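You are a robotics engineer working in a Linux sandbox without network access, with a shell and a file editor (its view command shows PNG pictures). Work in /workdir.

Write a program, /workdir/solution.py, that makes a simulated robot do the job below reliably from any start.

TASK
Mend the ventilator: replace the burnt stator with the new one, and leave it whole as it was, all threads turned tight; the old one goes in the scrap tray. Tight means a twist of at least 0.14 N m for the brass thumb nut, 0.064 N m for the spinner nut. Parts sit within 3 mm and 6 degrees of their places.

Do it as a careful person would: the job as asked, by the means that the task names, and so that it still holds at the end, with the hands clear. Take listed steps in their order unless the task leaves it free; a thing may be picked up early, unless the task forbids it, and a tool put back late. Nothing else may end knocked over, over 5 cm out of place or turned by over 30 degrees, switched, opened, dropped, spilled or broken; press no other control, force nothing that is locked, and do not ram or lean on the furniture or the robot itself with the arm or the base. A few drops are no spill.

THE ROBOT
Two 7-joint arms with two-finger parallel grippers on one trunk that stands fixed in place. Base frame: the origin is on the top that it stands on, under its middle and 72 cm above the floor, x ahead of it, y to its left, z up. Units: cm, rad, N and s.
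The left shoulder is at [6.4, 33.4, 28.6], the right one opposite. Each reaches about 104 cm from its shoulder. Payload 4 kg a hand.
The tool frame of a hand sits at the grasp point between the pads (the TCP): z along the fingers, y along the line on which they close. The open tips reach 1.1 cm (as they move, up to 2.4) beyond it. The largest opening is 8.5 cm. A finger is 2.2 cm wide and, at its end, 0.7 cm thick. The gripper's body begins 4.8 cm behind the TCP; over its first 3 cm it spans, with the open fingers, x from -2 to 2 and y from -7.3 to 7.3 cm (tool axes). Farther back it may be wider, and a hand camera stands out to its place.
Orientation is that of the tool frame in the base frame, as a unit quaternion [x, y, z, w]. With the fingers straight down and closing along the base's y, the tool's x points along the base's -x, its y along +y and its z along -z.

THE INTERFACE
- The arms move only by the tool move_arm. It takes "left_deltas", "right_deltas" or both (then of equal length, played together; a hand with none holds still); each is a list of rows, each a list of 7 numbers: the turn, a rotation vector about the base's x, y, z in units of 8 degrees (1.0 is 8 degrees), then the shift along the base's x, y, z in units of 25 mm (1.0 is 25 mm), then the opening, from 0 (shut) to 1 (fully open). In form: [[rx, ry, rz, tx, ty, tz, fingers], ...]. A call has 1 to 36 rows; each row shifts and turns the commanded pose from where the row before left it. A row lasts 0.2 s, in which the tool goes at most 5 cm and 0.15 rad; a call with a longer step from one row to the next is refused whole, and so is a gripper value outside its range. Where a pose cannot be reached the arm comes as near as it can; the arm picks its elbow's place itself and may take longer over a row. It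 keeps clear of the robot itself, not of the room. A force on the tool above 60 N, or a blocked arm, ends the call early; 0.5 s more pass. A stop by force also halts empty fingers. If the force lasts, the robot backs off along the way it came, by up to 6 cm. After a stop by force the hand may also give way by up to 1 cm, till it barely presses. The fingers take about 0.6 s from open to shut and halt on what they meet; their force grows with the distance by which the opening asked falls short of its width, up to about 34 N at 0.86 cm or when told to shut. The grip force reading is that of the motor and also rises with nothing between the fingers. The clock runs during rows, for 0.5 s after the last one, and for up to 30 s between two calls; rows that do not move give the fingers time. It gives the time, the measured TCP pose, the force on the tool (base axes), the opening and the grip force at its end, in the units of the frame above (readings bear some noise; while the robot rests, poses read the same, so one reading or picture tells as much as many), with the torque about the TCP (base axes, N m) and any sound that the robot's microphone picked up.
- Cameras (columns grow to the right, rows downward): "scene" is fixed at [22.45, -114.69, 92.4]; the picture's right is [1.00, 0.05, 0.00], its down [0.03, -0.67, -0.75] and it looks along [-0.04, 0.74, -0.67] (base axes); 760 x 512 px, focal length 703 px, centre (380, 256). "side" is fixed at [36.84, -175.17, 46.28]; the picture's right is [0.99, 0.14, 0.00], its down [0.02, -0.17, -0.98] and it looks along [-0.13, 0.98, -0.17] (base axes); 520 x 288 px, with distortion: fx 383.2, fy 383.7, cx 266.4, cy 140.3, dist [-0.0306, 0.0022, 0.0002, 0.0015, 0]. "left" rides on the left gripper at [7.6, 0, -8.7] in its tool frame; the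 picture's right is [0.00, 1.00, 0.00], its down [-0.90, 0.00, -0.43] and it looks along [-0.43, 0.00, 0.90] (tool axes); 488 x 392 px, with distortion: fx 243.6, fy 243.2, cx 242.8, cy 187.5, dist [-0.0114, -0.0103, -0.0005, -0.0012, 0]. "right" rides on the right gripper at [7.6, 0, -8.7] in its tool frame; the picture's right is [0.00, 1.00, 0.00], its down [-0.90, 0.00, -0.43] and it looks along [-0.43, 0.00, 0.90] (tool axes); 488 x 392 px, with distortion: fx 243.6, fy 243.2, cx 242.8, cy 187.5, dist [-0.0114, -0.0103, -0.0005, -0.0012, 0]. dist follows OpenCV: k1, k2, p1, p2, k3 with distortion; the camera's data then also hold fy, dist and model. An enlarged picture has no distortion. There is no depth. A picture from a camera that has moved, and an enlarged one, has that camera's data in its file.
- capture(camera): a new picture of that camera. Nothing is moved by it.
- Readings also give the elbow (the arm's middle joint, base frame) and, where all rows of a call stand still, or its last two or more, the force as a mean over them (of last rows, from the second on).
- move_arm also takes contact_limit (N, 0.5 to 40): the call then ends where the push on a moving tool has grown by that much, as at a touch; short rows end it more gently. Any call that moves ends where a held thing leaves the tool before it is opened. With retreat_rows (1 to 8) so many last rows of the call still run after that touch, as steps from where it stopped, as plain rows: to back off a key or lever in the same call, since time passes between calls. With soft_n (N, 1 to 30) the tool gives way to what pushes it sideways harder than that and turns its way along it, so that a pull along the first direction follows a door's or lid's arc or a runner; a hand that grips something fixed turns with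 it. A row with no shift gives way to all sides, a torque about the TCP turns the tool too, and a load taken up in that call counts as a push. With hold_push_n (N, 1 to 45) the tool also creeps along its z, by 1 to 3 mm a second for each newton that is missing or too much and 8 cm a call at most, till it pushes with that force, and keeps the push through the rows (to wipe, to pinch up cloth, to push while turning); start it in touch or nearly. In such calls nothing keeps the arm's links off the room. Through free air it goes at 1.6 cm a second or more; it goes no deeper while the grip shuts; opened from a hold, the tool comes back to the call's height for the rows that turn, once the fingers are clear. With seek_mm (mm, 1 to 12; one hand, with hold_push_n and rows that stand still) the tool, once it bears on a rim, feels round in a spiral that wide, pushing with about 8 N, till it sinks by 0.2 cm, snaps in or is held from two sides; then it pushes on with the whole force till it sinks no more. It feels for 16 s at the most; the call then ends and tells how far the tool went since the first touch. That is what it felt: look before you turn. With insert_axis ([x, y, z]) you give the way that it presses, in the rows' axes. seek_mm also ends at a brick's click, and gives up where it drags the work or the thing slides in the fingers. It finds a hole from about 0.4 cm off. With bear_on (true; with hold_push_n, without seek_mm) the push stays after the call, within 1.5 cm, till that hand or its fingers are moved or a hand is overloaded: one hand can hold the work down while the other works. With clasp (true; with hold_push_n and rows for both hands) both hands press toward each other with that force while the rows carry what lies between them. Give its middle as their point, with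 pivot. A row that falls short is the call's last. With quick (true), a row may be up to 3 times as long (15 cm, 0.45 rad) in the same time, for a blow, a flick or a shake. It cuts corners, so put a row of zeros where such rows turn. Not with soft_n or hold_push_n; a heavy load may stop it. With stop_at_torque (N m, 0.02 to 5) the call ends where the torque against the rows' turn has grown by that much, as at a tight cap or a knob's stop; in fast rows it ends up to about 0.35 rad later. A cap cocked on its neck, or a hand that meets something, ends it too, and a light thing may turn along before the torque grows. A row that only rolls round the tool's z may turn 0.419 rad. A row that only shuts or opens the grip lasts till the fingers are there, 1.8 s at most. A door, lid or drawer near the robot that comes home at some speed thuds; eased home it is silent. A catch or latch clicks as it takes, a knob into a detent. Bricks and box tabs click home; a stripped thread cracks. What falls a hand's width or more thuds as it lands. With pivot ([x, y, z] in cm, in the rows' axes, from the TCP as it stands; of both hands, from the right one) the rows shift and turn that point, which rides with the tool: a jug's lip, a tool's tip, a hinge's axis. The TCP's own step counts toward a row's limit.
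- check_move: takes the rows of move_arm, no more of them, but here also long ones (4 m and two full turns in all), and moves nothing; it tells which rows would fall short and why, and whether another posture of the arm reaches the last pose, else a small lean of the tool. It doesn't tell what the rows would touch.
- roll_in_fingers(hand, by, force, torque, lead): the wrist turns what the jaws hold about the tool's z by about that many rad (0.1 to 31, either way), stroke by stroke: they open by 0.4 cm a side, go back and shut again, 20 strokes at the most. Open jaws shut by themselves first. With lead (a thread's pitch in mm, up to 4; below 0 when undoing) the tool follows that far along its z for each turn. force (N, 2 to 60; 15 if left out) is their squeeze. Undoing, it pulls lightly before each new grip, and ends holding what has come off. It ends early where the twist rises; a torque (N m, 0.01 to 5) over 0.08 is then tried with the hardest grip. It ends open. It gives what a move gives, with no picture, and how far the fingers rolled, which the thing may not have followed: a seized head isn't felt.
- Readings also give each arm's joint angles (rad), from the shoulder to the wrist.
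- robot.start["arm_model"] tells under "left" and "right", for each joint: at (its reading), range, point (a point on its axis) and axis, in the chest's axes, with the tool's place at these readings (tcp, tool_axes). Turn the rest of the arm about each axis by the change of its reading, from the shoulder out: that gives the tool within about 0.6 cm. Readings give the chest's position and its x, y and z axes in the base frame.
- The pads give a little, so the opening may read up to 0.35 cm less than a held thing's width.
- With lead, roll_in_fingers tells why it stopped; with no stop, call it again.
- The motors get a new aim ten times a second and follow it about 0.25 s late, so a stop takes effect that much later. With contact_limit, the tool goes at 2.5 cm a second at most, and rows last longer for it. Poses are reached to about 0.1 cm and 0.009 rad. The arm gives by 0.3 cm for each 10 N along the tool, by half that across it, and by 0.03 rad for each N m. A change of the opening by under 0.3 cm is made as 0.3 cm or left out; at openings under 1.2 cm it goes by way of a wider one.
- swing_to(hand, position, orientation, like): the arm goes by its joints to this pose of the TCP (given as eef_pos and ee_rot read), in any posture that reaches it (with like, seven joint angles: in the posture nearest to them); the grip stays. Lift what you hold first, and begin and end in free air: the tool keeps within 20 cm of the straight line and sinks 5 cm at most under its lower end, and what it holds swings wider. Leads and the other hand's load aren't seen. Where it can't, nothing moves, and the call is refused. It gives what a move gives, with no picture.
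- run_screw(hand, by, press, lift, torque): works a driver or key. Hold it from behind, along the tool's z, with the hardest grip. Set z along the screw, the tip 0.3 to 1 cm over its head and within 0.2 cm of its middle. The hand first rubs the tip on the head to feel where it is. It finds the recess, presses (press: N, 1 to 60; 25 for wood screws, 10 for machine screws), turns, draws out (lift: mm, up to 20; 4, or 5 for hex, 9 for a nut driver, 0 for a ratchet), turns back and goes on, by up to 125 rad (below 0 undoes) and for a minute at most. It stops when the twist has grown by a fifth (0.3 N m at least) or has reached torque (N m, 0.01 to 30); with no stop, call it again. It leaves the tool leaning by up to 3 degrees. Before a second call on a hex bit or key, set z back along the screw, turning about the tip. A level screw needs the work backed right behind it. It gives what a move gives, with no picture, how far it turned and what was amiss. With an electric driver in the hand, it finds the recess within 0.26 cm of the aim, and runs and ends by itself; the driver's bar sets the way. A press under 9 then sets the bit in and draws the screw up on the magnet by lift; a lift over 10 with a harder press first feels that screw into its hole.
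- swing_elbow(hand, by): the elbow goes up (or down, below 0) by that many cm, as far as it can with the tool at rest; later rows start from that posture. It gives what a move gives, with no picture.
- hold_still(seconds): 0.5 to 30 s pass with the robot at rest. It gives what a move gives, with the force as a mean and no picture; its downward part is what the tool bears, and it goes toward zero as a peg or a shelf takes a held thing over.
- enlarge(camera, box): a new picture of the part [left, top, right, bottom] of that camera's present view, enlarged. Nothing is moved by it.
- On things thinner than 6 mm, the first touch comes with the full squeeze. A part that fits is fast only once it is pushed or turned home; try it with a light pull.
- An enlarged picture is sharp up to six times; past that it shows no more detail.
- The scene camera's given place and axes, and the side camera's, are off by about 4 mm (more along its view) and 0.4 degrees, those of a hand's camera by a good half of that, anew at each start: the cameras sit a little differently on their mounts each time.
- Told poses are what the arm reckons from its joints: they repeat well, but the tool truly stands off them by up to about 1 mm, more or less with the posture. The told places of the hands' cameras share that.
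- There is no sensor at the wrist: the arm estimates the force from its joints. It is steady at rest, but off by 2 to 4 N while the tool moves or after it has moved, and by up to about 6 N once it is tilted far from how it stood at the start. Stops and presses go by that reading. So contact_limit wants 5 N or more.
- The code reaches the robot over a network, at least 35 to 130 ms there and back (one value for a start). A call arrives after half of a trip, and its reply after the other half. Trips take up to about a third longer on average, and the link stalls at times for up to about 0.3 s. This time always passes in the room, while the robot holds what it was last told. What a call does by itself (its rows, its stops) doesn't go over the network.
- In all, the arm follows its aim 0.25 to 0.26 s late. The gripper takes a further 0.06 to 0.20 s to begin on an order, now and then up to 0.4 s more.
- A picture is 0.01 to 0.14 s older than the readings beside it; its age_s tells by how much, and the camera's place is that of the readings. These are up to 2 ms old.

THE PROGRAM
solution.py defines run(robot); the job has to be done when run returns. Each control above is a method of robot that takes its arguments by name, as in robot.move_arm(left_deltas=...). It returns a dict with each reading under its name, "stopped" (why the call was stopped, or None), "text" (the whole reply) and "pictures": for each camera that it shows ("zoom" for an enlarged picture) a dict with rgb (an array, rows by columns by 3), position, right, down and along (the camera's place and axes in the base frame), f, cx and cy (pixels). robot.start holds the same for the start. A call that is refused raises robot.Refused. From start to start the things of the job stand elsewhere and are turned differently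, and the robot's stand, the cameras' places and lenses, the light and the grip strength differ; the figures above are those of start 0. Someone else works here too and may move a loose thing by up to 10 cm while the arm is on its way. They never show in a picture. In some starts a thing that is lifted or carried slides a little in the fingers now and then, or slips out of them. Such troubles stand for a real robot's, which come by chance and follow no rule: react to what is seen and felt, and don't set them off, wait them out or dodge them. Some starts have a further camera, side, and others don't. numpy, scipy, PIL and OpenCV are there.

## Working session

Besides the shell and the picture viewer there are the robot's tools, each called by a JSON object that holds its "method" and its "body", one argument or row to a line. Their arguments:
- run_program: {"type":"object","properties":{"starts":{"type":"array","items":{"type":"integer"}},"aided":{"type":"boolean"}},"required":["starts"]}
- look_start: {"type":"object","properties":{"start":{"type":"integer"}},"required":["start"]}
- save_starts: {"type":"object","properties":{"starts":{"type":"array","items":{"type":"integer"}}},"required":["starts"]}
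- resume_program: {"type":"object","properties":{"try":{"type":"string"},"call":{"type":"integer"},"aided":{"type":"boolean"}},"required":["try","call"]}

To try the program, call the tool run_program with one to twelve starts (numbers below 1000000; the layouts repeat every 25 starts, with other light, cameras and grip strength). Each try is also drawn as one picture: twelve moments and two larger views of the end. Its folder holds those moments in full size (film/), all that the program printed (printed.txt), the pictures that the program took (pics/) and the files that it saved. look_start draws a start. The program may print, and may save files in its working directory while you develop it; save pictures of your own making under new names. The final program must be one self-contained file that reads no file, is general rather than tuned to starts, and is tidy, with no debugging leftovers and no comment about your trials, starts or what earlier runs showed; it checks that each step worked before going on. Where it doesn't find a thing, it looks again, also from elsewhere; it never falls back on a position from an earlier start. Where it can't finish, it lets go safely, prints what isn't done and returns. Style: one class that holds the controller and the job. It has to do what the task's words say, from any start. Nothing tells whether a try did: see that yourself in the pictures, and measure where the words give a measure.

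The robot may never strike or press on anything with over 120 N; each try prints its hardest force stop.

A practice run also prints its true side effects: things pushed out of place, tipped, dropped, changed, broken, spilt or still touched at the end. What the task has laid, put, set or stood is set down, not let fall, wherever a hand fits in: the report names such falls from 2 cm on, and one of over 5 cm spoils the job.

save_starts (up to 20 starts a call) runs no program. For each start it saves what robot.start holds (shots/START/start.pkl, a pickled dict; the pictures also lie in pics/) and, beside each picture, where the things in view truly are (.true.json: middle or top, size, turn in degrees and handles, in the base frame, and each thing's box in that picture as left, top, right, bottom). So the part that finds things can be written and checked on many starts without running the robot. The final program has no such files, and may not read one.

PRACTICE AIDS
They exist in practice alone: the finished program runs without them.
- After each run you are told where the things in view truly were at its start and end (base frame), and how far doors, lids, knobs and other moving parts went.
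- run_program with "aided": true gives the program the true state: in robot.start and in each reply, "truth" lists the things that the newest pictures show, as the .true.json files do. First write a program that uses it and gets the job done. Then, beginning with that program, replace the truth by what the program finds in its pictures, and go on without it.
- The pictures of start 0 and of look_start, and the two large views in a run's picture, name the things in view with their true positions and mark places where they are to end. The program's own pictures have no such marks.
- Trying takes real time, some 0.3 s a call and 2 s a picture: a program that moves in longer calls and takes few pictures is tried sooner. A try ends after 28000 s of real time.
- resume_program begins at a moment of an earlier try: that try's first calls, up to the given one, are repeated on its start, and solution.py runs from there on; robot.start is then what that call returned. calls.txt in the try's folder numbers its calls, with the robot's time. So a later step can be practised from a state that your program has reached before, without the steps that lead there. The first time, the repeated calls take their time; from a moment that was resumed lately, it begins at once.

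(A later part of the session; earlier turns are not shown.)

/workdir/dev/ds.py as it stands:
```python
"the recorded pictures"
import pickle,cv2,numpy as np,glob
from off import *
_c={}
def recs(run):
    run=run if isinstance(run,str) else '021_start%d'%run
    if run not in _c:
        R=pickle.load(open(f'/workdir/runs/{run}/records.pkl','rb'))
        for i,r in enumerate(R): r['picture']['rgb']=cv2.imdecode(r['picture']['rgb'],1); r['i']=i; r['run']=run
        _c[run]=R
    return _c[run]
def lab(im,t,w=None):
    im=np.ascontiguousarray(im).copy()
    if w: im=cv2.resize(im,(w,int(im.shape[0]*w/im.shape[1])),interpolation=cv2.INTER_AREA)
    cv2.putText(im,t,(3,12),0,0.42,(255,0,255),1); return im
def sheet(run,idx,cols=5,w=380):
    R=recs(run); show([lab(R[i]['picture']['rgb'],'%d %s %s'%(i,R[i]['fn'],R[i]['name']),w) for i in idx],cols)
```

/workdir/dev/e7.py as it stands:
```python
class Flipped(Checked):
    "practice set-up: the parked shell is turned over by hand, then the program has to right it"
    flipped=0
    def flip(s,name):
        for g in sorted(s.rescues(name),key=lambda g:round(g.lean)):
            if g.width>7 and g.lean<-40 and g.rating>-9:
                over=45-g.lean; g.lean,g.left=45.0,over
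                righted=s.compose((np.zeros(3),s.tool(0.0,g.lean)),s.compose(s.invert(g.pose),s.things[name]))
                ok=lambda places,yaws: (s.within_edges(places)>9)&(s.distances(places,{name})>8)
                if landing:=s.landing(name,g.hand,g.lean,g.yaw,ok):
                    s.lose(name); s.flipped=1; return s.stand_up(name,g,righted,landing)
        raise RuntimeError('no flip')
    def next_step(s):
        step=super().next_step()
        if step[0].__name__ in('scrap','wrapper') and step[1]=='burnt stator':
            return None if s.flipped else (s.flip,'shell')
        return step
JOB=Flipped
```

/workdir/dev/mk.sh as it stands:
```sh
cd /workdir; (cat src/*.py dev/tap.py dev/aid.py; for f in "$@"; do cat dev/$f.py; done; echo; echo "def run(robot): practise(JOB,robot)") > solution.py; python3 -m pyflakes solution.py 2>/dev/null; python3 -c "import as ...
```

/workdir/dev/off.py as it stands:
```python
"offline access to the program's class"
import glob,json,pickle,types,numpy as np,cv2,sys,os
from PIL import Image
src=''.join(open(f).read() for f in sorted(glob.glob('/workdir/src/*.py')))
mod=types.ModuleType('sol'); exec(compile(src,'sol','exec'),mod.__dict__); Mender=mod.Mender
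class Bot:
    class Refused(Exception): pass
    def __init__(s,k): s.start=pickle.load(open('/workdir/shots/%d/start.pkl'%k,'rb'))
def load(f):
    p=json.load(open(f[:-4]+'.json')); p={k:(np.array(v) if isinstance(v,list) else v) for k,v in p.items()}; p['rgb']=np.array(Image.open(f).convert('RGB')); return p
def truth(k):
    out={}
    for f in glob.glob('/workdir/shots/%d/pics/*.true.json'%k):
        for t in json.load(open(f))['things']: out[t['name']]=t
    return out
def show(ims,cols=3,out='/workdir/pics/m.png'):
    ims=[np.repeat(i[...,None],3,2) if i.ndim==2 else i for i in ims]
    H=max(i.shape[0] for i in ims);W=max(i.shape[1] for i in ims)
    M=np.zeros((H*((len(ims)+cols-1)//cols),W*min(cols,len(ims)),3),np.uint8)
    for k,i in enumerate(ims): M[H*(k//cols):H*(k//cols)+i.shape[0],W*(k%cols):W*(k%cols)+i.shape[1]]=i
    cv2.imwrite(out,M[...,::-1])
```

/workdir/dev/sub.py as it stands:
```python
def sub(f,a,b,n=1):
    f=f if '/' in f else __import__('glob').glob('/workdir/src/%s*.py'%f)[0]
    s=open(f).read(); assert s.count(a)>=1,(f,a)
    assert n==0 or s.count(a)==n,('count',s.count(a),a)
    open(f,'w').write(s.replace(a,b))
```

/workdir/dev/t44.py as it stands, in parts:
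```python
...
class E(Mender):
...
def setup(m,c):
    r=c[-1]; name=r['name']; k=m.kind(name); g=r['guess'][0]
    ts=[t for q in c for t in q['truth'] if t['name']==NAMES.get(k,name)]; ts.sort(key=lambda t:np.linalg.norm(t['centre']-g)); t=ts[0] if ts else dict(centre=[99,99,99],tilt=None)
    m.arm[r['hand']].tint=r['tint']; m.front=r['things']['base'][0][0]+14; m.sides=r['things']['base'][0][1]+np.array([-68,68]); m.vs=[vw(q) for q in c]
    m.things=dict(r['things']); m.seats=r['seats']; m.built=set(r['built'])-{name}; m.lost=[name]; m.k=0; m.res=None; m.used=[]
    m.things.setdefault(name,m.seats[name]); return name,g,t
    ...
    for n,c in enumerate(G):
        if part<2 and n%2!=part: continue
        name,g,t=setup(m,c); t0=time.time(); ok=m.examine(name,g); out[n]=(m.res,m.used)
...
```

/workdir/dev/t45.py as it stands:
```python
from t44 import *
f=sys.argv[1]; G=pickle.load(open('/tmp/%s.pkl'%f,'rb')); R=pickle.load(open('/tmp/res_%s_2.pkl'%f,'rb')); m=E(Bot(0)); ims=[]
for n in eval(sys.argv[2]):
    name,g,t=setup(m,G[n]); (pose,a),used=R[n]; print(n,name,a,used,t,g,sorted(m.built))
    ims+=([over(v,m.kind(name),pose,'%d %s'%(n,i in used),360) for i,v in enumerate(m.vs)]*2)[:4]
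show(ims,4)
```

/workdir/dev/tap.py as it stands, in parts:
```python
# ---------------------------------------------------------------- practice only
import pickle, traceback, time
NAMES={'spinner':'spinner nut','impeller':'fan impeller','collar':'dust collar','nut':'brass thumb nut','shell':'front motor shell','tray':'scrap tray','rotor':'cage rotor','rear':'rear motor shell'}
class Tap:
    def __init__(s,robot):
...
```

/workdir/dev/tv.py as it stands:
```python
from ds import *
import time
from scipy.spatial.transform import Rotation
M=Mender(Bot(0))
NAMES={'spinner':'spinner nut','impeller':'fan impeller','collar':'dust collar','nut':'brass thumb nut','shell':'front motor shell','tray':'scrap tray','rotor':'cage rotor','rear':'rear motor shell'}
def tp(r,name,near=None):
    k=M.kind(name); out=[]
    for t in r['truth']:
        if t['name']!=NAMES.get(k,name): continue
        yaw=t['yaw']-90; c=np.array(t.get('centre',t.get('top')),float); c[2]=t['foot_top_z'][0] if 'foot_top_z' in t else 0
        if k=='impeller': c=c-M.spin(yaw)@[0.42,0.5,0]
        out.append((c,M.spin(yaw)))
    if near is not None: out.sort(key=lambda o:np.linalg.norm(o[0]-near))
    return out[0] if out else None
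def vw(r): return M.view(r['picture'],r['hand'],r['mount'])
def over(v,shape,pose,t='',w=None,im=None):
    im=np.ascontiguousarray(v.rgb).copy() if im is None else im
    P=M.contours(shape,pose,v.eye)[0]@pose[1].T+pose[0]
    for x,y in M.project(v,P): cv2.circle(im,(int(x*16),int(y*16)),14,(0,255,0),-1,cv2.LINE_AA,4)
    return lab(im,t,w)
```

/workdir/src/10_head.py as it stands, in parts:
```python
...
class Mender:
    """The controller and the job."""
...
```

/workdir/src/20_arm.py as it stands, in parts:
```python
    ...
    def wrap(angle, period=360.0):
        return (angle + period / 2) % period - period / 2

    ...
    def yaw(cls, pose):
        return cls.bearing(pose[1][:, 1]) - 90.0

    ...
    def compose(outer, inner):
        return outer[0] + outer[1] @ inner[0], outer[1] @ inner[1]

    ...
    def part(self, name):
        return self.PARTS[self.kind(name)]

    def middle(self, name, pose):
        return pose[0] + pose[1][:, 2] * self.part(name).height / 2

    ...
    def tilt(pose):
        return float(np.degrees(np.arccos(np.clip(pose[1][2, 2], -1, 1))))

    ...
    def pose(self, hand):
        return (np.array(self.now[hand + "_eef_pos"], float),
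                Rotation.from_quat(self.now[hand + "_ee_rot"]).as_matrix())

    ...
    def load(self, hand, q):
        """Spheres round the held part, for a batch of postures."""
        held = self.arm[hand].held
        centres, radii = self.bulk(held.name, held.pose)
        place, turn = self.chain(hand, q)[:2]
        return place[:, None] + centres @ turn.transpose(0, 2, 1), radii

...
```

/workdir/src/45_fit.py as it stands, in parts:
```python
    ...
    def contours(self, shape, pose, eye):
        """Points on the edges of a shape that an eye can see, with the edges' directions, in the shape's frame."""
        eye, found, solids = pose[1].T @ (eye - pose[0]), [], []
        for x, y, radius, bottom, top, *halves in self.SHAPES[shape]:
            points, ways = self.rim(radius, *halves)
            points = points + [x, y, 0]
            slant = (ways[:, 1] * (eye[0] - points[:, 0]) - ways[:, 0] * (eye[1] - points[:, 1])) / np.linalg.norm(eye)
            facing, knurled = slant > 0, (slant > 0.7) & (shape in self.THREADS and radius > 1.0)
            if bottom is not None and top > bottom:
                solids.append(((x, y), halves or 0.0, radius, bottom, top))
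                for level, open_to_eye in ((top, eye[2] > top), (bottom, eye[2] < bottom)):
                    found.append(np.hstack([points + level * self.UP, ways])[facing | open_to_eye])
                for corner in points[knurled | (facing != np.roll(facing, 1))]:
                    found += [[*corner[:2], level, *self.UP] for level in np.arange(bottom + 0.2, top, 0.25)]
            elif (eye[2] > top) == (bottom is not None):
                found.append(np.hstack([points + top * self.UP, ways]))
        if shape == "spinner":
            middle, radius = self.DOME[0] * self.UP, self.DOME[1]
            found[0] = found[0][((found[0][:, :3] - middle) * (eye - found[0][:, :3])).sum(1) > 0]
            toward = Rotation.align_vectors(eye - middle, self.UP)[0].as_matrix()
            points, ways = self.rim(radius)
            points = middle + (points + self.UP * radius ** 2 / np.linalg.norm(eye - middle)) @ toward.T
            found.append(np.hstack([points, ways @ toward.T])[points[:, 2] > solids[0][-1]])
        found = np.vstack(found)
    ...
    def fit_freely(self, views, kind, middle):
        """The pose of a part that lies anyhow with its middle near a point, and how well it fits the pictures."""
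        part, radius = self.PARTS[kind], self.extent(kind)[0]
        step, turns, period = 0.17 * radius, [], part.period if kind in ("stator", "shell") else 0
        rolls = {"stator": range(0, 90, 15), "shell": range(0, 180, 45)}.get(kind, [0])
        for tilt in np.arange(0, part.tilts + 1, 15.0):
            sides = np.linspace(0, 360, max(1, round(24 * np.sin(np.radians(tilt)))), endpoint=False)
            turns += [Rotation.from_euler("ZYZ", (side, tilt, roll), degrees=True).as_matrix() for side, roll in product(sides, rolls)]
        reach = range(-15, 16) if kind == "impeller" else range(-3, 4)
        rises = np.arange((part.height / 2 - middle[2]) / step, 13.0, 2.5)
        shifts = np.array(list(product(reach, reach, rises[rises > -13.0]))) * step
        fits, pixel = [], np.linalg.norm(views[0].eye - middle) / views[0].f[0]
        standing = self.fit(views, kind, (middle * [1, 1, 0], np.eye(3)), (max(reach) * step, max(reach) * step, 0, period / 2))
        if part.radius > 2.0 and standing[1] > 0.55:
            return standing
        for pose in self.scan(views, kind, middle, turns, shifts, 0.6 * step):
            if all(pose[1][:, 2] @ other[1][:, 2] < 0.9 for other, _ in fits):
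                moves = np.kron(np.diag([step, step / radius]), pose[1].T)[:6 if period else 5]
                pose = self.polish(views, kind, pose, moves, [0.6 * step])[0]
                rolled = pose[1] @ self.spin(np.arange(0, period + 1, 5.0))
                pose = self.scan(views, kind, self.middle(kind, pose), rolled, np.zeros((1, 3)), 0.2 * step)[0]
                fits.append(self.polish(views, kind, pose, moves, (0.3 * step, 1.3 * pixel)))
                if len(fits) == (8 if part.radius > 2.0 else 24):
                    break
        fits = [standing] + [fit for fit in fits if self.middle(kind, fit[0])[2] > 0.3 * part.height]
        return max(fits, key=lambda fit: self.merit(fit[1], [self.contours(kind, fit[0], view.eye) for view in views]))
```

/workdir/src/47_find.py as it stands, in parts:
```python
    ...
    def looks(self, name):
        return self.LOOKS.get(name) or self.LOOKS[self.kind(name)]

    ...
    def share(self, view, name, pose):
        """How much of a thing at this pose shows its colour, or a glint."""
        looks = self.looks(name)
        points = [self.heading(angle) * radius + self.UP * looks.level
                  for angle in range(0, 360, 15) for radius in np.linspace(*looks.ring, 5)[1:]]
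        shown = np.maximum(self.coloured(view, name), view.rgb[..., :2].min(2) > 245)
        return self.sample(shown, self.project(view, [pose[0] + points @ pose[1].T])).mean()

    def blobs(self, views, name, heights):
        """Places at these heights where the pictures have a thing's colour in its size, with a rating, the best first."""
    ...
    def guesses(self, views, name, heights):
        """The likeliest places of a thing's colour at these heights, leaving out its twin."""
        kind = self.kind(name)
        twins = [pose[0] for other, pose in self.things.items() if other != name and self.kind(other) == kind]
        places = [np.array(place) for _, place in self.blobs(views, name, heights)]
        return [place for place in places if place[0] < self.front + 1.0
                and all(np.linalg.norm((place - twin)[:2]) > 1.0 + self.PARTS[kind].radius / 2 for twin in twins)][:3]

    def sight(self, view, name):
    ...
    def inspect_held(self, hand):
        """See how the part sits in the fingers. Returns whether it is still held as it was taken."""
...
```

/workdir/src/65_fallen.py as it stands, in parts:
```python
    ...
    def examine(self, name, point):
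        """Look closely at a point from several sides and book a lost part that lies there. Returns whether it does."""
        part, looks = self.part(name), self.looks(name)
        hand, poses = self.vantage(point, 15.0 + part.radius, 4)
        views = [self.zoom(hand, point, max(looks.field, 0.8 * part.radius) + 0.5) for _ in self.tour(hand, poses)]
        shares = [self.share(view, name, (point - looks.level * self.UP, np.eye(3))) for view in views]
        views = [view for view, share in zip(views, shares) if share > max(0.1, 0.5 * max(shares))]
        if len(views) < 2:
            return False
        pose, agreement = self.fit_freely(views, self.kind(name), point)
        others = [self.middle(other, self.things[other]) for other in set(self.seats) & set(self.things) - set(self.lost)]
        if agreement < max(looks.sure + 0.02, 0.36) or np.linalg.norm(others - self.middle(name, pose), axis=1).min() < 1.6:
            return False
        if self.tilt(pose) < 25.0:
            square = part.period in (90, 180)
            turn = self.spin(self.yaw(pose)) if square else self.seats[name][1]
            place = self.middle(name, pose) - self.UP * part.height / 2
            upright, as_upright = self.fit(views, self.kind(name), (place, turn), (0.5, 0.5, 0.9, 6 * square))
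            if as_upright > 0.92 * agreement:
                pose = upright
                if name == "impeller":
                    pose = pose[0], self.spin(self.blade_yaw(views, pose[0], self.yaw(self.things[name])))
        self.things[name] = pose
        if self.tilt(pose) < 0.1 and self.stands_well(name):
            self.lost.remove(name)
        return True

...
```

View /workdir/pics/m.png

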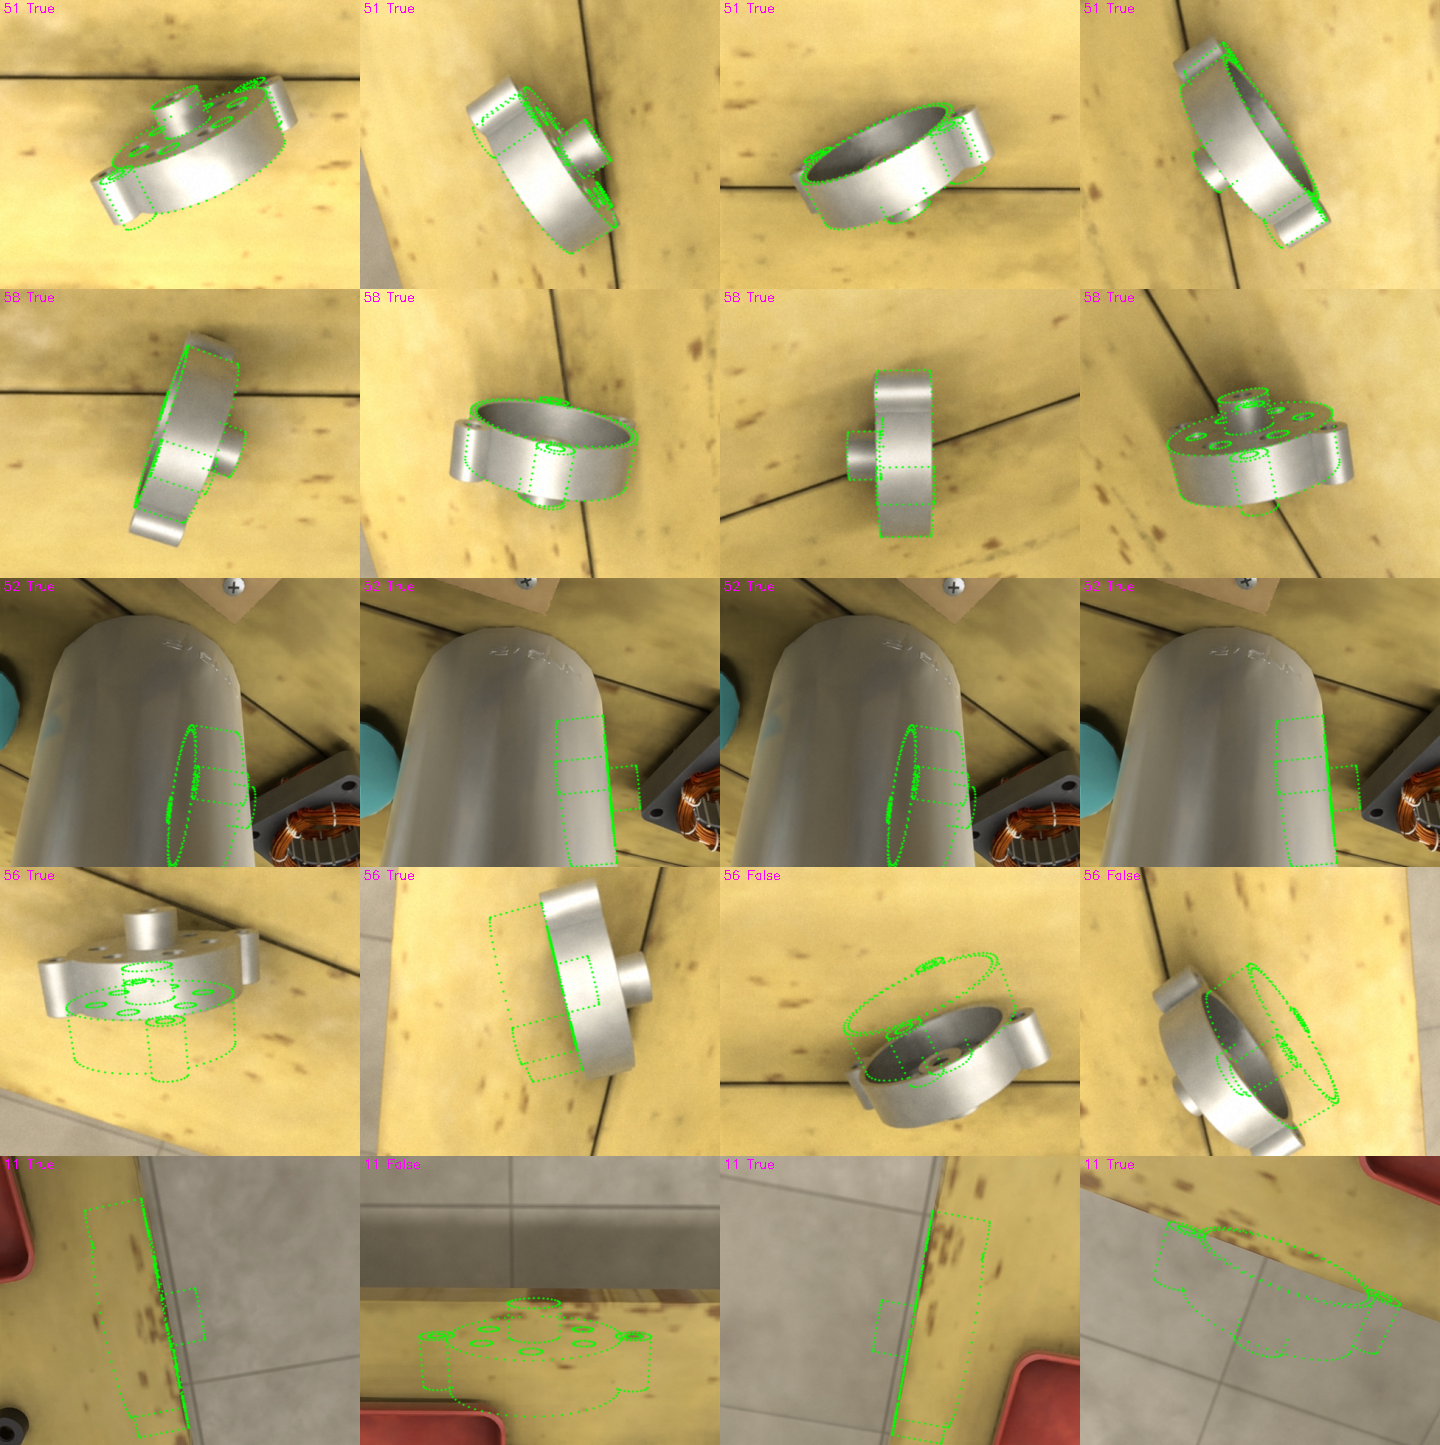

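```bash
cd /workdir/dev && pkill -f t44.py; cp /tmp/o.txt /tmp/o_a.txt; cp /tmp/o38.txt /tmp/o38_a.txt; python3 - <<'E'
from sub import sub
sub('45','''            if bottom is not None and top > bottom:
                solids.append(((x, y), halves or 0.0, radius, bottom, top))
                for level, open_to_eye in ((top, eye[2] > top), (bottom, eye[2] < bottom)):
''','''            if bottom is not None and top > bottom:
                solids.append(((x, y), halves or 0.0, radius, bottom, top))
                for level, open_to_eye in ((top, eye[2] > top + grazing), (bottom, eye[2] < bottom - grazing)):
''')
sub('45','''            elif (eye[2] > top) == (bottom is not None):
''','''            elif (eye[2] - top) * (-1 if bottom is None else 1) > grazing:
''')
sub('45','''        eye, found, solids = pose[1].T @ (eye - pose[0]), [], []
''','''        eye, found, solids = pose[1].T @ (eye - pose[0]), [], []
        grazing = 0.22 * np.linalg.norm(eye)  # a face shows its edges only from this far off its plane
''')
s=open('t44.py').read().replace("if part<2 and n%2!=part: continue","if len(sys.argv)>3 and not eval(sys.argv[3]): continue"); open('t44.py','w').write(s)
E
tail -n +80 /tmp/o38.txt
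export OMP_NUM_THREADS=1 OPENBLAS_NUM_THREADS=1
(python3 t44.py fallen38 2 "n in (3,11,15,19,32,43,47,51,52,55,56,58,59,62,68,74)" > /tmp/o38.txt 2>&1 &) ; (python3 t44.py fallen 2 "n in (3,38,54,5,89) or m.part(c[0]['name']).radius<2" > /tmp/o.txt 2>&1 &) ; sleep 560; cat /tmp/o38.txt /tmp/o.txt
```

```text
79 038_start1150 shell False (np.float64(0.31), [-29.0, 54.6, 2.9], 48) 90 32s
80 038_start1150 shell False (np.float64(0.39), [9.4, 94.6, 3.7], 80) 90 15s
3 038_start1126 shell True (np.float64(0.53), [0.0, -0.0, -0.0], 90) 90 46s
11 038_start1126 shell False (np.float64(0.25), [7.3, 44.3, -2.4], 94) 90 33s
15 038_start1126 shell False (np.float64(0.32), [4.8, 58.2, 11.1], 101) 90 29s
19 038_start1126 shell False (np.float64(0.28), [0.4, 93.9, -1.0], 87) 90 27s
32 038_start1126 shell False (np.float64(0.22), [-6.4, 25.7, -0.2], 176) 90 22s
43 038_start1126 shell False (np.float64(0.22), [7.2, 74.6, 1.1], 99) 180 34s
47 038_start1126 shell True (np.float64(0.53), [0.1, -0.0, -0.0], 90) 90 44s
51 038_start1150 shell True (np.float64(0.55), [-0.1, 0.1, 0.0], 90) 90 45s
52 038_start1150 shell False (np.float64(0.24), [-13.2, 18.1, 3.7], 90) 90 23s
55 038_start1150 shell False (np.float64(0.25), [10.4, -21.9, -0.8], 92) 90 24s
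56 038_start1150 shell True (np.float64(0.44), [1.4, 0.5, -0.3], 89) 90 23s
58 038_start1150 shell True (np.float64(0.46), [-0.0, 0.1, 0.0], 90) 90 45s
59 038_start1150 shell True (np.float64(0.44), [-0.0, 0.1, 0.0], 90) 90 42s
62 038_start1150 shell True (np.float64(0.48), [-0.0, 0.1, -0.0], 90) 90 39s
68 038_start1150 shell False (np.float64(0.25), [9.5, 50.7, 4.1], 87) 90 39s
74 038_start1150 shell False (np.float64(0.25), [10.3, 73.8, 10.8], 83) 90 27s
0 027_start56 spinner True (np.float64(0.59), [-72.5, -85.7, -97.8], 176) None 6s
1 027_start56 spinner True (np.float64(0.41), [-0.0, 0.0, 0.0], 20) 0 5s
3 027_start56 shell True (np.float64(0.63), [0.0, -0.0, -0.0], 0) 0 51s
5 027_start56 shell True (np.float64(0.63), [-0.1, 0.0, 0.0], 180) 180 43s
15 027_start57 collar True (np.float64(0.61), [0.0, -0.0, -0.0], 0) 0 4s
20 027_start57 second nut True (np.float64(0.6), [0.0, -0.1, -0.0], 1) 0 5s
21 027_start59 spinner False (np.float64(0.16), [-298.5, -9.1, 73.4], 8) 132 4s
22 027_start59 spinner False (np.float64(0.21), [-336.6, 3.7, 73.4], 2) 132 5s
23 027_start59 spinner False (np.float64(0.12), [-316.1, -15.0, 72.0], 40) 132 6s
25 027_start61 second nut True (np.float64(0.64), [-0.0, 0.1, 0.0], 1) 0 5s
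26 027_start61 second nut True (np.float64(0.62), [-0.0, 0.1, 0.0], 1) 0 5s
27 027_start61 second nut True (np.float64(0.65), [-0.0, -0.0, 0.0], 1) 0 6s
31 027_start61 second nut True (np.float64(0.52), [-0.1, 0.0, 0.1], 3) 0 4s
33 027_start61 spinner True (np.float64(0.43), [-0.0, 0.0, 0.1], 1) 0 6s
35 027_start66 collar False (np.float64(0.39), [-88.3, -111.2, -94.6], 73) None 2s
36 027_start66 collar True (np.float64(0.58), [-102.8, -104.0, -98.3], 2) None 5s
37 027_start69 collar True (np.float64(0.62), [0.0, 0.1, 0.0], 1) 0 5s
38 027_start69 shell True (np.float64(0.63), [-0.0, 0.1, -0.0], 0) 0 52s
41 027_start69 second nut True (np.float64(0.55), [0.1, 0.0, 0.0], 1) 0 4s
42 027_start69 collar True (np.float64(0.63), [0.1, 0.1, -0.0], 0) 0 4s
43 027_start71 collar True (np.float64(0.56), [-0.1, 0.0, -0.0], 0) 0 5s
44 027_start71 first nut True (np.float64(0.46), [-0.1, 0.1, -0.0], 179) 180 6s
45 027_start71 first nut True (np.float64(0.47), [0.0, 0.1, -0.1], 90) 90 4s
46 027_start71 first nut True (np.float64(0.51), [-0.0, 0.1, -0.1], 90) 90 5s
47 027_start71 first nut True (np.float64(0.49), [-0.0, 0.1, -0.1], 90) 90 3s
48 027_start71 first nut True (np.float64(0.46), [0.0, 0.1, -0.2], 90) 90 4s
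49 027_start71 first nut True (np.float64(0.48), [-0.0, 0.1, -0.1], 90) 90 4s
50 027_start71 first nut True (np.float64(0.71), [0.0, -0.0, -0.1], 1) 0 6s
51 027_start71 second nut True (np.float64(0.5), [-0.0, 0.1, -0.1], 180) 180 5s
52 027_start71 second nut True (np.float64(0.48), [0.0, 0.0, -0.0], 58) 57 6s
53 027_start71 second nut True (np.float64(0.67), [-0.1, -0.0, -0.0], 1) 0 6s
54 027_start71 shell True (np.float64(0.64), [-0.1, 0.0, -0.1], 0) 0 54s
64 033_start72 collar True (np.float64(0.53), [-0.1, -0.1, -0.1], 1) 0 5s
68 033_start74 second nut True (np.float64(0.47), [0.1, 0.1, -0.1], 90) 90 4s
69 033_start74 second nut True (np.float64(0.63), [0.0, -0.0, -0.0], 1) 0 4s
72 033_start78 first nut True (np.float64(0.65), [-0.1, 0.1, -0.1], 11) 0 5s
75 034_start76 spinner True (np.float64(0.46), [0.0, 0.0, 0.2], 1) 0 6s
77 035_start1103 second nut False (np.float64(0.37), [-0.2, -0.0, -0.0], 91) 90 6s
78 035_start1104 second nut True (np.float64(0.56), [-0.0, -0.1, 0.0], 1) 0 5s
80 035_start1104 second nut True (np.float64(0.67), [-0.0, 0.0, 0.0], 1) 0 3s
81 035_start1105 first nut True (np.float64(0.6), [-0.1, -0.0, 0.0], 0) 0 4s
82 035_start1105 first nut True (np.float64(0.59), [-0.1, 0.0, 0.0], 2) 0 3s
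85 035_start1110 collar True (np.float64(0.71), [-0.1, -0.0, 0.0], 0) 0 4s
89 035_start1110 impeller True (np.float64(0.54), [-0.6, -0.4, 0.2], 42) 42 32s
97 037_start1107 second nut True (np.float64(0.56), [0.0, 0.1, -0.0], 2) 0 5s
98 037_start1112 collar False (np.float64(0.23), [6.8, 11.2, 1.8], 87) 0 4s
99 037_start1112 collar True (np.float64(0.69), [0.1, 0.0, 0.0], 0) 0 4s
105 037_start1153 collar True (np.float64(0.74), [-0.0, -0.0, 0.0], 1) 0 2s
106 037_start1156 second nut True (np.float64(0.46), [-0.0, -0.0, -0.0], 179) 180 5s
107 037_start1156 second nut True (np.float64(0.47), [-82.6, -54.5, -98.1], 178) None 5s
108 037_start1156 second nut True (np.float64(0.51), [0.0, 0.1, -0.1], 91) 90 5s
109 037_start1156 second nut True (np.float64(0.65), [-0.0, 0.1, 0.0], 2) 0 4s
```

```bash
cd /workdir/dev && python3 t45.py fallen38 "[56,58,59,62]" | cut -c1-250; cat > t47.py <<'E'
from t44 import *
m=E(Bot(0))
for f in ('fallen','fallen38'):
  G=pickle.load(open('/tmp/%s.pkl'%f,'rb'))
  for n,c in enumerate(G):
    name,g,t=setup(m,c)
    if np.linalg.norm(g-t['centre'])>5: continue
    sh=np.array([m.share(v,name,(g-m.looks(name).level*m.UP,np.eye(3))) for v in m.vs],float)
    if sh.min()<0.55*sh.max(): print(f,n,name,sh.round(2),(sh/sh.max()).round(2),(g-t['centre']).round(1))
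  del G
E
python3 t47.py
```

```text
56 shell 0.4364548141131393 [0, 1] {'name': 'front motor shell', 'centre': [23.1, -54.7, 3.7], 'size': [7.4, 7.4, 3.6], 'yaw': -65.0, 'tilt': 90, 'foot_top_z': [-1.2, 8.6]} [ 25.46666667 -52.5          2.        ] ['burnt stator']
58 shell 0.4582261424868807 [0, 1, 2, 3] {'name': 'front motor shell', 'centre': [22.5, -53.6, 3.7], 'size': [7.4, 7.4, 3.6], 'yaw': -17.0, 'tilt': 90, 'foot_top_z': [-0.5, 7.9]} [ 22.64479958 -54.23333333   2.        ] ['burnt stator']
59 shell 0.4446306489720576 [0, 1, 2, 3] {'name': 'front motor shell', 'centre': [22.5, -53.6, 3.7], 'size': [7.4, 7.4, 3.6], 'yaw': -17.0, 'tilt': 90, 'foot_top_z': [-0.5, 7.9]} [ 22.86666667 -53.36666667   3.2       ] ['burnt stator']
62 shell 0.47572267271200613 [0, 1, 2, 3] {'name': 'front motor shell', 'centre': [22.2, -53.6, 3.7], 'size': [7.4, 7.4, 3.6], 'yaw': -17.0, 'tilt': 90, 'foot_top_z': [-0.5, 8.0]} [ 22.46524523 -52.93333333   3.2       ] ['burnt stator']
fallen 25 second nut [0.98 0.95 0.45 0.51] [1.   0.97 0.46 0.52] [-0.2  0.1 -0.1]
fallen 26 second nut [0.93 0.99 0.38 0.56] [0.94 1.   0.38 0.57] [-0.1  0.1 -0.1]
fallen 31 second nut [0.96 1.   0.12 0.14] [0.96 1.   0.12 0.14] [-0.2  0.1  0.3]
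fallen 44 first nut [0.92 0.9  0.46 0.55] [1.   0.98 0.5  0.6 ] [-0.1  0.  -0.3]
fallen 45 first nut [0.46 0.88 0.73 0.4 ] [0.53 1.   0.83 0.45] [ 0.   0.3 -0.3]
fallen 46 first nut [0.46 0.87 0.84 0.45] [0.53 1.   0.96 0.52] [ 0.   0.2 -0.3]
fallen 47 first nut [0.43 0.89 0.77 0.43] [0.49 1.   0.87 0.49] [ 0.   0.2 -0.3]
fallen 48 first nut [0.48 0.89 0.76 0.39] [0.54 1.   0.85 0.44] [-0.1  0.3 -0.3]
fallen 49 first nut [0.46 0.87 0.76 0.42] [0.53 1.   0.87 0.48] [ 0.   0.3 -0.3]
fallen 68 second nut [0.49 0.32 0.77 0.68] [0.63 0.42 1.   0.88] [ 0.1  0.2 -0.3]
fallen 69 second nut [0.28 0.45 0.61 0.52] [0.46 0.75 1.   0.86] [-0.1  0.  -0.1]
fallen 78 second nut [1.   1.   0.28 0.88] [1.   1.   0.28 0.88] [-0.1 -0.   0.3]
fallen 81 first nut [0.95 1.   0.89 0.17] [0.95 1.   0.89 0.17] [-0.2  0.  -0.1]
fallen 82 first nut [0.93 1.   0.27 0.19] [0.93 1.   0.27 0.19] [-0.4  0.1 -0.1]
fallen 105 collar [0.88 0.84 0.16 0.36] [1.   0.95 0.18 0.41] [-0.   0.   0.1]
fallen 109 second nut [1.   0.93 0.81 0.37] [1.   0.93 0.81 0.37] [-0.1  0.1 -0.1]
fallen38 5 shell [0.62 0.68 0.56 0.31] [0.91 1.   0.82 0.45] [0.1 1.  0.7]
fallen38 56 shell [0.42 0.24 0.15 0.17] [1.   0.58 0.36 0.42] [ 2.4  2.2 -1.7]
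fallen38 60 shell [0.3  0.69 0.51 0.23] [0.44 1.   0.74 0.34] [-1.2  1.1 -2.9]
```

View /workdir/pics/m.png

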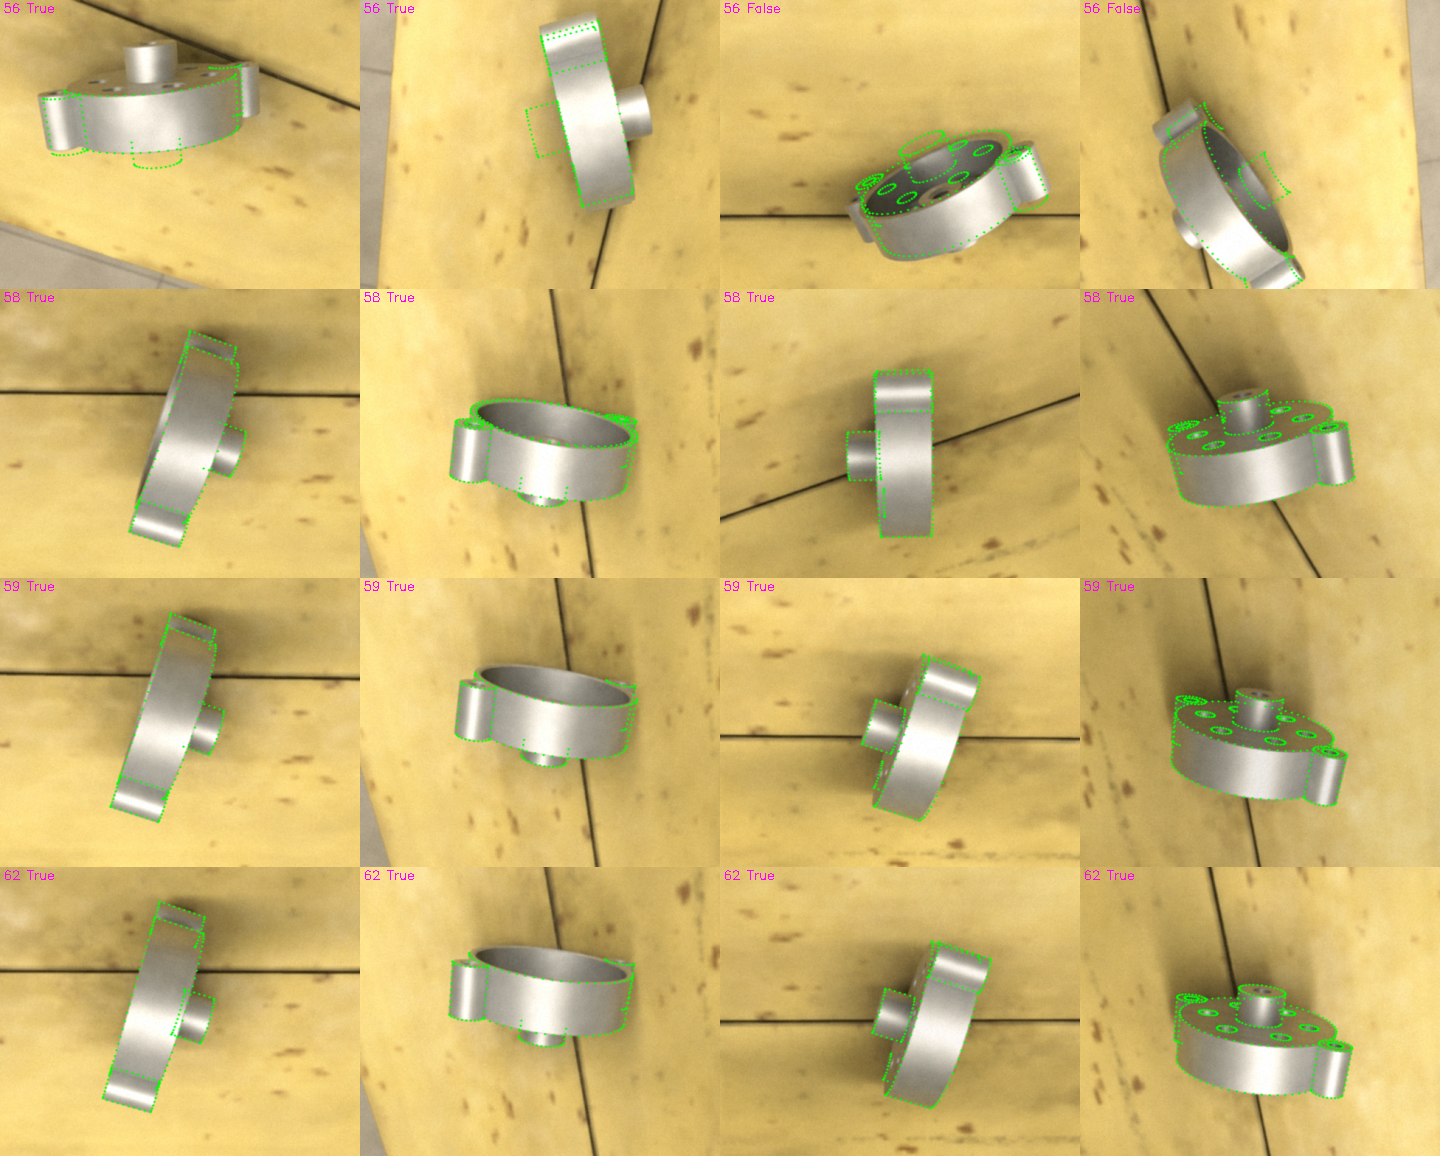

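```bash
cd /workdir/dev && python3 - <<'E'
from sub import sub
sub('45','else range(-3, 4)','else range(-4, 5)')
sub('65','''        views = [view for view, share in zip(views, shares) if share > max(0.1, 0.5 * max(shares))]
''','''        least = max(shares, default=0.0) * (0.3 if part.radius > 2.0 else 0.5)
        views = [view for view, share in zip(views, shares) if share > max(0.1, least)]
''')
sub('65','''        if agreement < max(looks.sure + 0.02, 0.36) or np.linalg.norm(others - self.middle(name, pose), axis=1).min() < 1.6:
            return False
''','''        if (agreement < max(looks.sure, 0.35) or np.mean([self.share(view, name, pose) for view in views]) < 0.25
                or np.linalg.norm(others - self.middle(name, pose), axis=1).min() < 1.6):
            return False
''')
sub('47','''        """The likeliest places of a thing's colour at these heights, leaving out its twin."""
        kind = self.kind(name)
        twins = [pose[0] for other, pose in self.things.items() if other != name and self.kind(other) == kind]
        places = [np.array(place) for _, place in self.blobs(views, name, heights)]
        return [place for place in places if place[0] < self.front + 1.0
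                and all(np.linalg.norm((place - twin)[:2]) > 1.0 + self.PARTS[kind].radius / 2 for twin in twins)][:3]
''','''        """The likeliest places of a thing's colour at these heights, leaving out its twin and the arms' feet."""
        taken = [(pose[0], 1.0 + self.part(name).radius / 2) for other, pose in self.things.items()
                 if other != name and self.kind(other) == self.kind(name)] + [(arm.points[0], 4.0) for arm in self.arm.values()]
        places = [np.array(place) for _, place in self.blobs(views, name, heights)]
        return [place for place in places if place[0] < self.front + 1.0
                and all(np.linalg.norm((place - centre)[:2]) > radius for centre, radius in taken)][:3]
''')
E
export OMP_NUM_THREADS=1 OPENBLAS_NUM_THREADS=1
(python3 t44.py fallen38 2 "n in (56,60,15)" > /tmp/o38.txt 2>&1;  python3 t44.py fallen 2 "n in (28,101) or m.part(c[0]['name']).radius<2" > /tmp/o.txt 2>&1 ) &
timeout 570 python3 reg.py $(cd ../runs; ls -d 037_* 035_*) > /tmp/reg.txt; cat /tmp/reg.txt /tmp/o38.txt
```

```text
035_start1101 1 inspect tray ok True there False a 0.35 [0.02 0.93 0.  ] [None]
035_start1102 2 inspect tray ok True there True a 0.35 [0.61 0.63 0.  ] [None]
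035_start1102 5 inspect new stator ok True there True a 0.60 [ 0.29 -0.14  0.  ] [0]
035_start1102 36 held first nut ok True there True a 0.58 [ 0.02 -0.22  0.07] [2, 0]
035_start1103 1 inspect tray ok True there True a 0.85 [0.09 0.72 0.  ] [None, 0]
035_start1103 3 inspect new stator ok True there True a 0.35 [0.86 0.77 0.  ] [0]
035_start1104 2 inspect tray ok True there True a 0.43 [0.68 0.58 0.  ] [None]
035_start1104 4 inspect new stator ok True there True a 0.50 [ 0.45 -0.01  0.  ] [0]
035_start1105 5 inspect new stator ok True there True a 0.55 [-0.21  0.24  0.  ] [0]
035_start1105 79 held first nut ok False there True a 0.60 [ 0.28  0.15 -0.39] [0, 0]
035_start1106 4 inspect new stator ok True there True a 0.64 [0.19 0.2  0.  ] [0]
035_start1108 1 inspect tray ok True there False a 0.31 [-0.26  1.01  0.  ] [None]
035_start1108 26 inspect impeller ok True there True a 0.64 [ 0.18  0.14 -0.  ] [0]
035_start1108 28 held impeller ok True there True a 0.47 [0.15 0.16 0.1 ] [0]
035_start1108 54 inspect new stator ok True there True a 0.56 [ 0.25  0.04 -0.05] [0]
035_start1109 2 inspect tray ok True there True a 0.38 [0.19 0.62 0.  ] [None]
035_start1110 2 inspect tray ok True there True a 0.48 [0.42 0.54 0.  ] [None]
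035_start1110 41 held collar ok False there True a 0.62 [-0.09 -0.   -0.17] [0]
035_start1113 2 inspect tray ok True there True a 0.44 [0.07 1.   0.  ] [None]
035_start1113 5 inspect new stator ok True there True a 0.65 [0.22 0.49 0.  ] [0]
035_start1119 3 inspect new stator ok True there True a 0.37 [0.  0.3 0. ] [0]
035_start1119 43 held shell ok False there True a 0.56 [-0.11  0.07 -0.04] [0]
035_start1124 3 inspect new stator ok False there True a 0.25 None [0]
035_start1124 5 inspect new stator ok True there True a 0.61 [0.32 0.25 0.  ] [0]
037_start1100 2 inspect tray ok True there True a 0.39 [ 0.46 -0.3   0.  ] [None]
037_start1100 5 inspect new stator ok True there True a 0.44 [-0.1  -0.37  0.  ] [0]
037_start1107 2 inspect tray ok True there True a 0.48 [0.45 0.9  0.  ] [None]
037_start1107 5 inspect new stator ok False there True a 0.29 None [0]
037_start1107 75 held second nut ok False there True a 0.55 [ 0.02  0.29 -0.21] [0, 0]
037_start1111 2 inspect tray ok True there True a 0.41 [0.33 1.01 0.  ] [None]
037_start1111 5 inspect new stator ok True there True a 0.58 [0.29 0.2  0.  ] [0]
037_start1112 6 inspect new stator ok True there True a 0.68 [ 0.18 -0.29  0.  ] [0]
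037_start1114 2 inspect tray ok True there True a 0.39 [0.49 0.09 0.  ] [None]
037_start1114 5 inspect new stator ok True there True a 0.54 [0.26 0.4  0.  ] [0]
037_start1116 6 inspect new stator ok True there True a 0.62 [-0.1   0.35  0.  ] [0]
037_start1121 2 inspect tray ok True there True a 0.49 [0.34 0.71 0.  ] [None]
037_start1121 5 inspect new stator ok True there True a 0.70 [-0.03  0.26  0.  ] [0]
037_start1121 49 held burnt stator ok False there True a 0.55 [ 0.24 -0.09  0.18] [5]
037_start1123 2 inspect tray ok True there True a 0.41 [0.21 0.67 0.  ] [None]
037_start1123 5 inspect new stator ok True there True a 0.69 [ 0.26  0.2  -0.  ] [0]
037_start1123 53 held new stator ok False there True a 0.43 [0.43 0.   0.63] [10]
037_start1134 2 inspect tray ok True there True a 0.33 [0.09 0.78 0.  ] [None]
037_start1134 7 inspect new stator ok True there True a 0.48 [0.48 0.35 0.  ] [0]
037_start1153 3 inspect new stator ok False there True a 0.32 None [0]
037_start1153 5 inspect new stator ok True there True a 0.60 [0.52 0.27 0.  ] [0]
('held', 'collar') 48 err med 0.064 max 0.15 agree min 0.34 p10 0.40 med 0.47 t 0.1
('held', 'impeller') 46 err med 0.075 max 0.22 agree min 0.41 p10 0.46 med 0.50 t 0.1
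('held', 'nut') 95 err med 0.056 max 0.22 agree min 0.42 p10 0.47 med 0.54 t 0.2
('held', 'shell') 45 err med 0.058 max 0.15 agree min 0.36 p10 0.46 med 0.51 t 0.7
('held', 'spinner') 48 err med 0.073 max 0.20 agree min 0.33 p10 0.36 med 0.39 t 0.1
('held', 'stator') 50 err med 0.084 max 0.17 agree min 0.31 p10 0.44 med 0.50 t 0.3
('inspect', 'collar') 96 err med 0.067 max 0.15 agree min 0.55 p10 0.61 med 0.66 t 0.1
('inspect', 'impeller') 95 err med 0.073 max 0.23 agree min 0.59 p10 0.64 med 0.68 t 0.1
('inspect', 'nut') 292 err med 0.060 max 0.15 agree min 0.40 p10 0.45 med 0.54 t 0.1
('inspect', 'shell') 95 err med 0.059 max 0.16 agree min 0.53 p10 0.57 med 0.62 t 0.6
('inspect', 'spinner') 143 err med 0.075 max 0.18 agree min 0.36 p10 0.38 med 0.42 t 0.1
('inspect', 'stator') 128 err med 0.092 max 1.15 agree min 0.35 p10 0.50 med 0.61 t 0.3
('inspect', 'tray') 49 err med 0.300 max 1.06 agree min 0.31 p10 0.39 med 0.58 t 0.4
('seat', 'collar') 25 err med 0.084 max 0.21 agree min 0.34 p10 0.36 med 0.43 t 0.1
('seat', 'impeller') 25 err med 0.081 max 0.17 agree min 0.37 p10 0.40 med 0.48 t 0.1
('seat', 'nut') 51 err med 0.064 max 0.15 agree min 0.38 p10 0.41 med 0.50 t 0.1
('seat', 'shell') 28 err med 0.059 max 0.12 agree min 0.43 p10 0.45 med 0.49 t 0.1
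('seat', 'spinner') 24 err med 0.089 max 0.16 agree min 0.55 p10 0.57 med 0.64 t 0.1
('seat', 'stator') 26 err med 0.061 max 0.19 agree min 0.41 p10 0.44 med 0.51 t 0.1
15 038_start1126 shell False (np.float64(0.32), [4.8, 58.2, 11.1], 101) 90 40s
56 038_start1150 shell True (np.float64(0.52), [-0.1, 0.1, -0.0], 90) 90 56s
60 038_start1150 shell True (np.float64(0.47), [0.0, 0.0, -0.1], 90) 90 53s
```

```bash
cd /workdir/dev && cat > t48.py <<'E'
"shell model: old against new"
from tv import *
from types import SimpleNamespace
import ds,glob
class R_(Mender):
    def zoom(s,h,m,r): return s.v
    def pose(s,h): return s.tl if hasattr(s,'tl') else super().pose(h)
    def fit(s,*a):
        r=super().fit(*a); s.last=r[1]; return r
m=R_(Bot(0)); new=Mender.SHAPES['shell']
old=[(0, 0, 3.68, 0.0, 2.22), (0, 0, 1.08, 2.2, 3.6)]+ [(x, -x, radius, *face) for x in (-2.95, 2.95) for radius in (0.73, 0.35) for face in ((2.2, 2.2), (None, 2.0))]+new[-6:]
R=[]
for d in sorted(glob.glob('/workdir/runs/03[3457]_*')):
    if os.path.exists(d+'/records.pkl'): R+=[r for r in recs(d.split('/')[-1]) if r['name']=='shell' and r['fn']=='held']; ds._c.clear()
for shape in (old,new):
    Mender.SHAPES['shell']=shape; out=[]
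    for r in R:
        h=r['hand']; m.v=vw(r); m.tl=r['tool']; m.arm[h].aim=r['tool']; t=tp(r,'shell')
        m.arm[h].held=SimpleNamespace(**r['held']); ok=m.inspect_held(h); p=m.compose(m.tl,m.arm[h].held.pose)
        if t: out.append((ok,m.last,np.linalg.norm((p[0]-t[0])[:2]),abs(p[0][2]-t[0][2]),abs(m.wrap(m.yaw(p)-m.yaw(t),180)),m.tilt(p)))
    o=np.array(out,float); print(len(o),'mean',o.mean(0).round(3),'min',o.min(0).round(2),'max',o.max(0).round(2),'tilted',(o[:,5]>2).sum())
E
python3 t48.py; grep -c True /tmp/o.txt; grep False /tmp/o.txt; diff <(cut -d' ' -f1-4,9-10 /tmp/o.txt) <(cut -d' ' -f1-4,9-10 /tmp/o_a.txt) | grep '^<'
```

```text
61 mean [0.984 0.506 0.065 0.034 0.262 0.209] min [0.   0.35 0.   0.   0.   0.  ] max [1.   0.58 0.14 0.28 0.69 0.67] tilted 0
61 mean [0.984 0.508 0.065 0.034 0.256 0.209] min [0.   0.36 0.   0.   0.   0.  ] max [1.   0.57 0.15 0.28 0.72 0.67] tilted 0
22
21 027_start59 spinner False (np.float64(0.16), [-298.5, -9.1, 73.4], 8) 132 7s
22 027_start59 spinner False (np.float64(0.21), [-336.6, 3.7, 73.4], 2) 132 8s
23 027_start59 spinner False (np.float64(0.15), [-313.3, -16.7, 72.0], 39) 132 9s
35 027_start66 collar False (np.float64(0.39), [-88.3, -111.2, -94.6], 73) None 4s
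< 21 027_start59 spinner False 8) 132
< 22 027_start59 spinner False 2) 132
< 23 027_start59 spinner False 39) 132
< 35 027_start66 collar False 73) None
< 46 027_start71 first nut -0.1], 90)
```

```bash
cd /workdir/dev && python3 - <<'E'
from sub import sub
sub('65','''        if (agreement < max(looks.sure, 0.35) or np.mean([self.share(view, name, pose) for view in views]) < 0.25
''','''        sure = max(looks.sure, 0.35) + 0.03 * (len(views) == 2)
        if (agreement < sure or np.mean([self.share(view, name, pose) for view in views]) < 0.25
''')
sub('/workdir/dev/tap.py','''            s.n+=1
''','''            s.n+=1
            if s.n>CAP: raise KeyError('call cap')
''')
sub('/workdir/dev/tap.py','import pickle, traceback, time\n','import pickle, traceback, time\nCAP=2200\n')
E
echo "CAP=900" >> e7.py; python3 lint.py; sh mk.sh e7
```

```text
undefined set()
unused set()
longest 137 lines 1936
```

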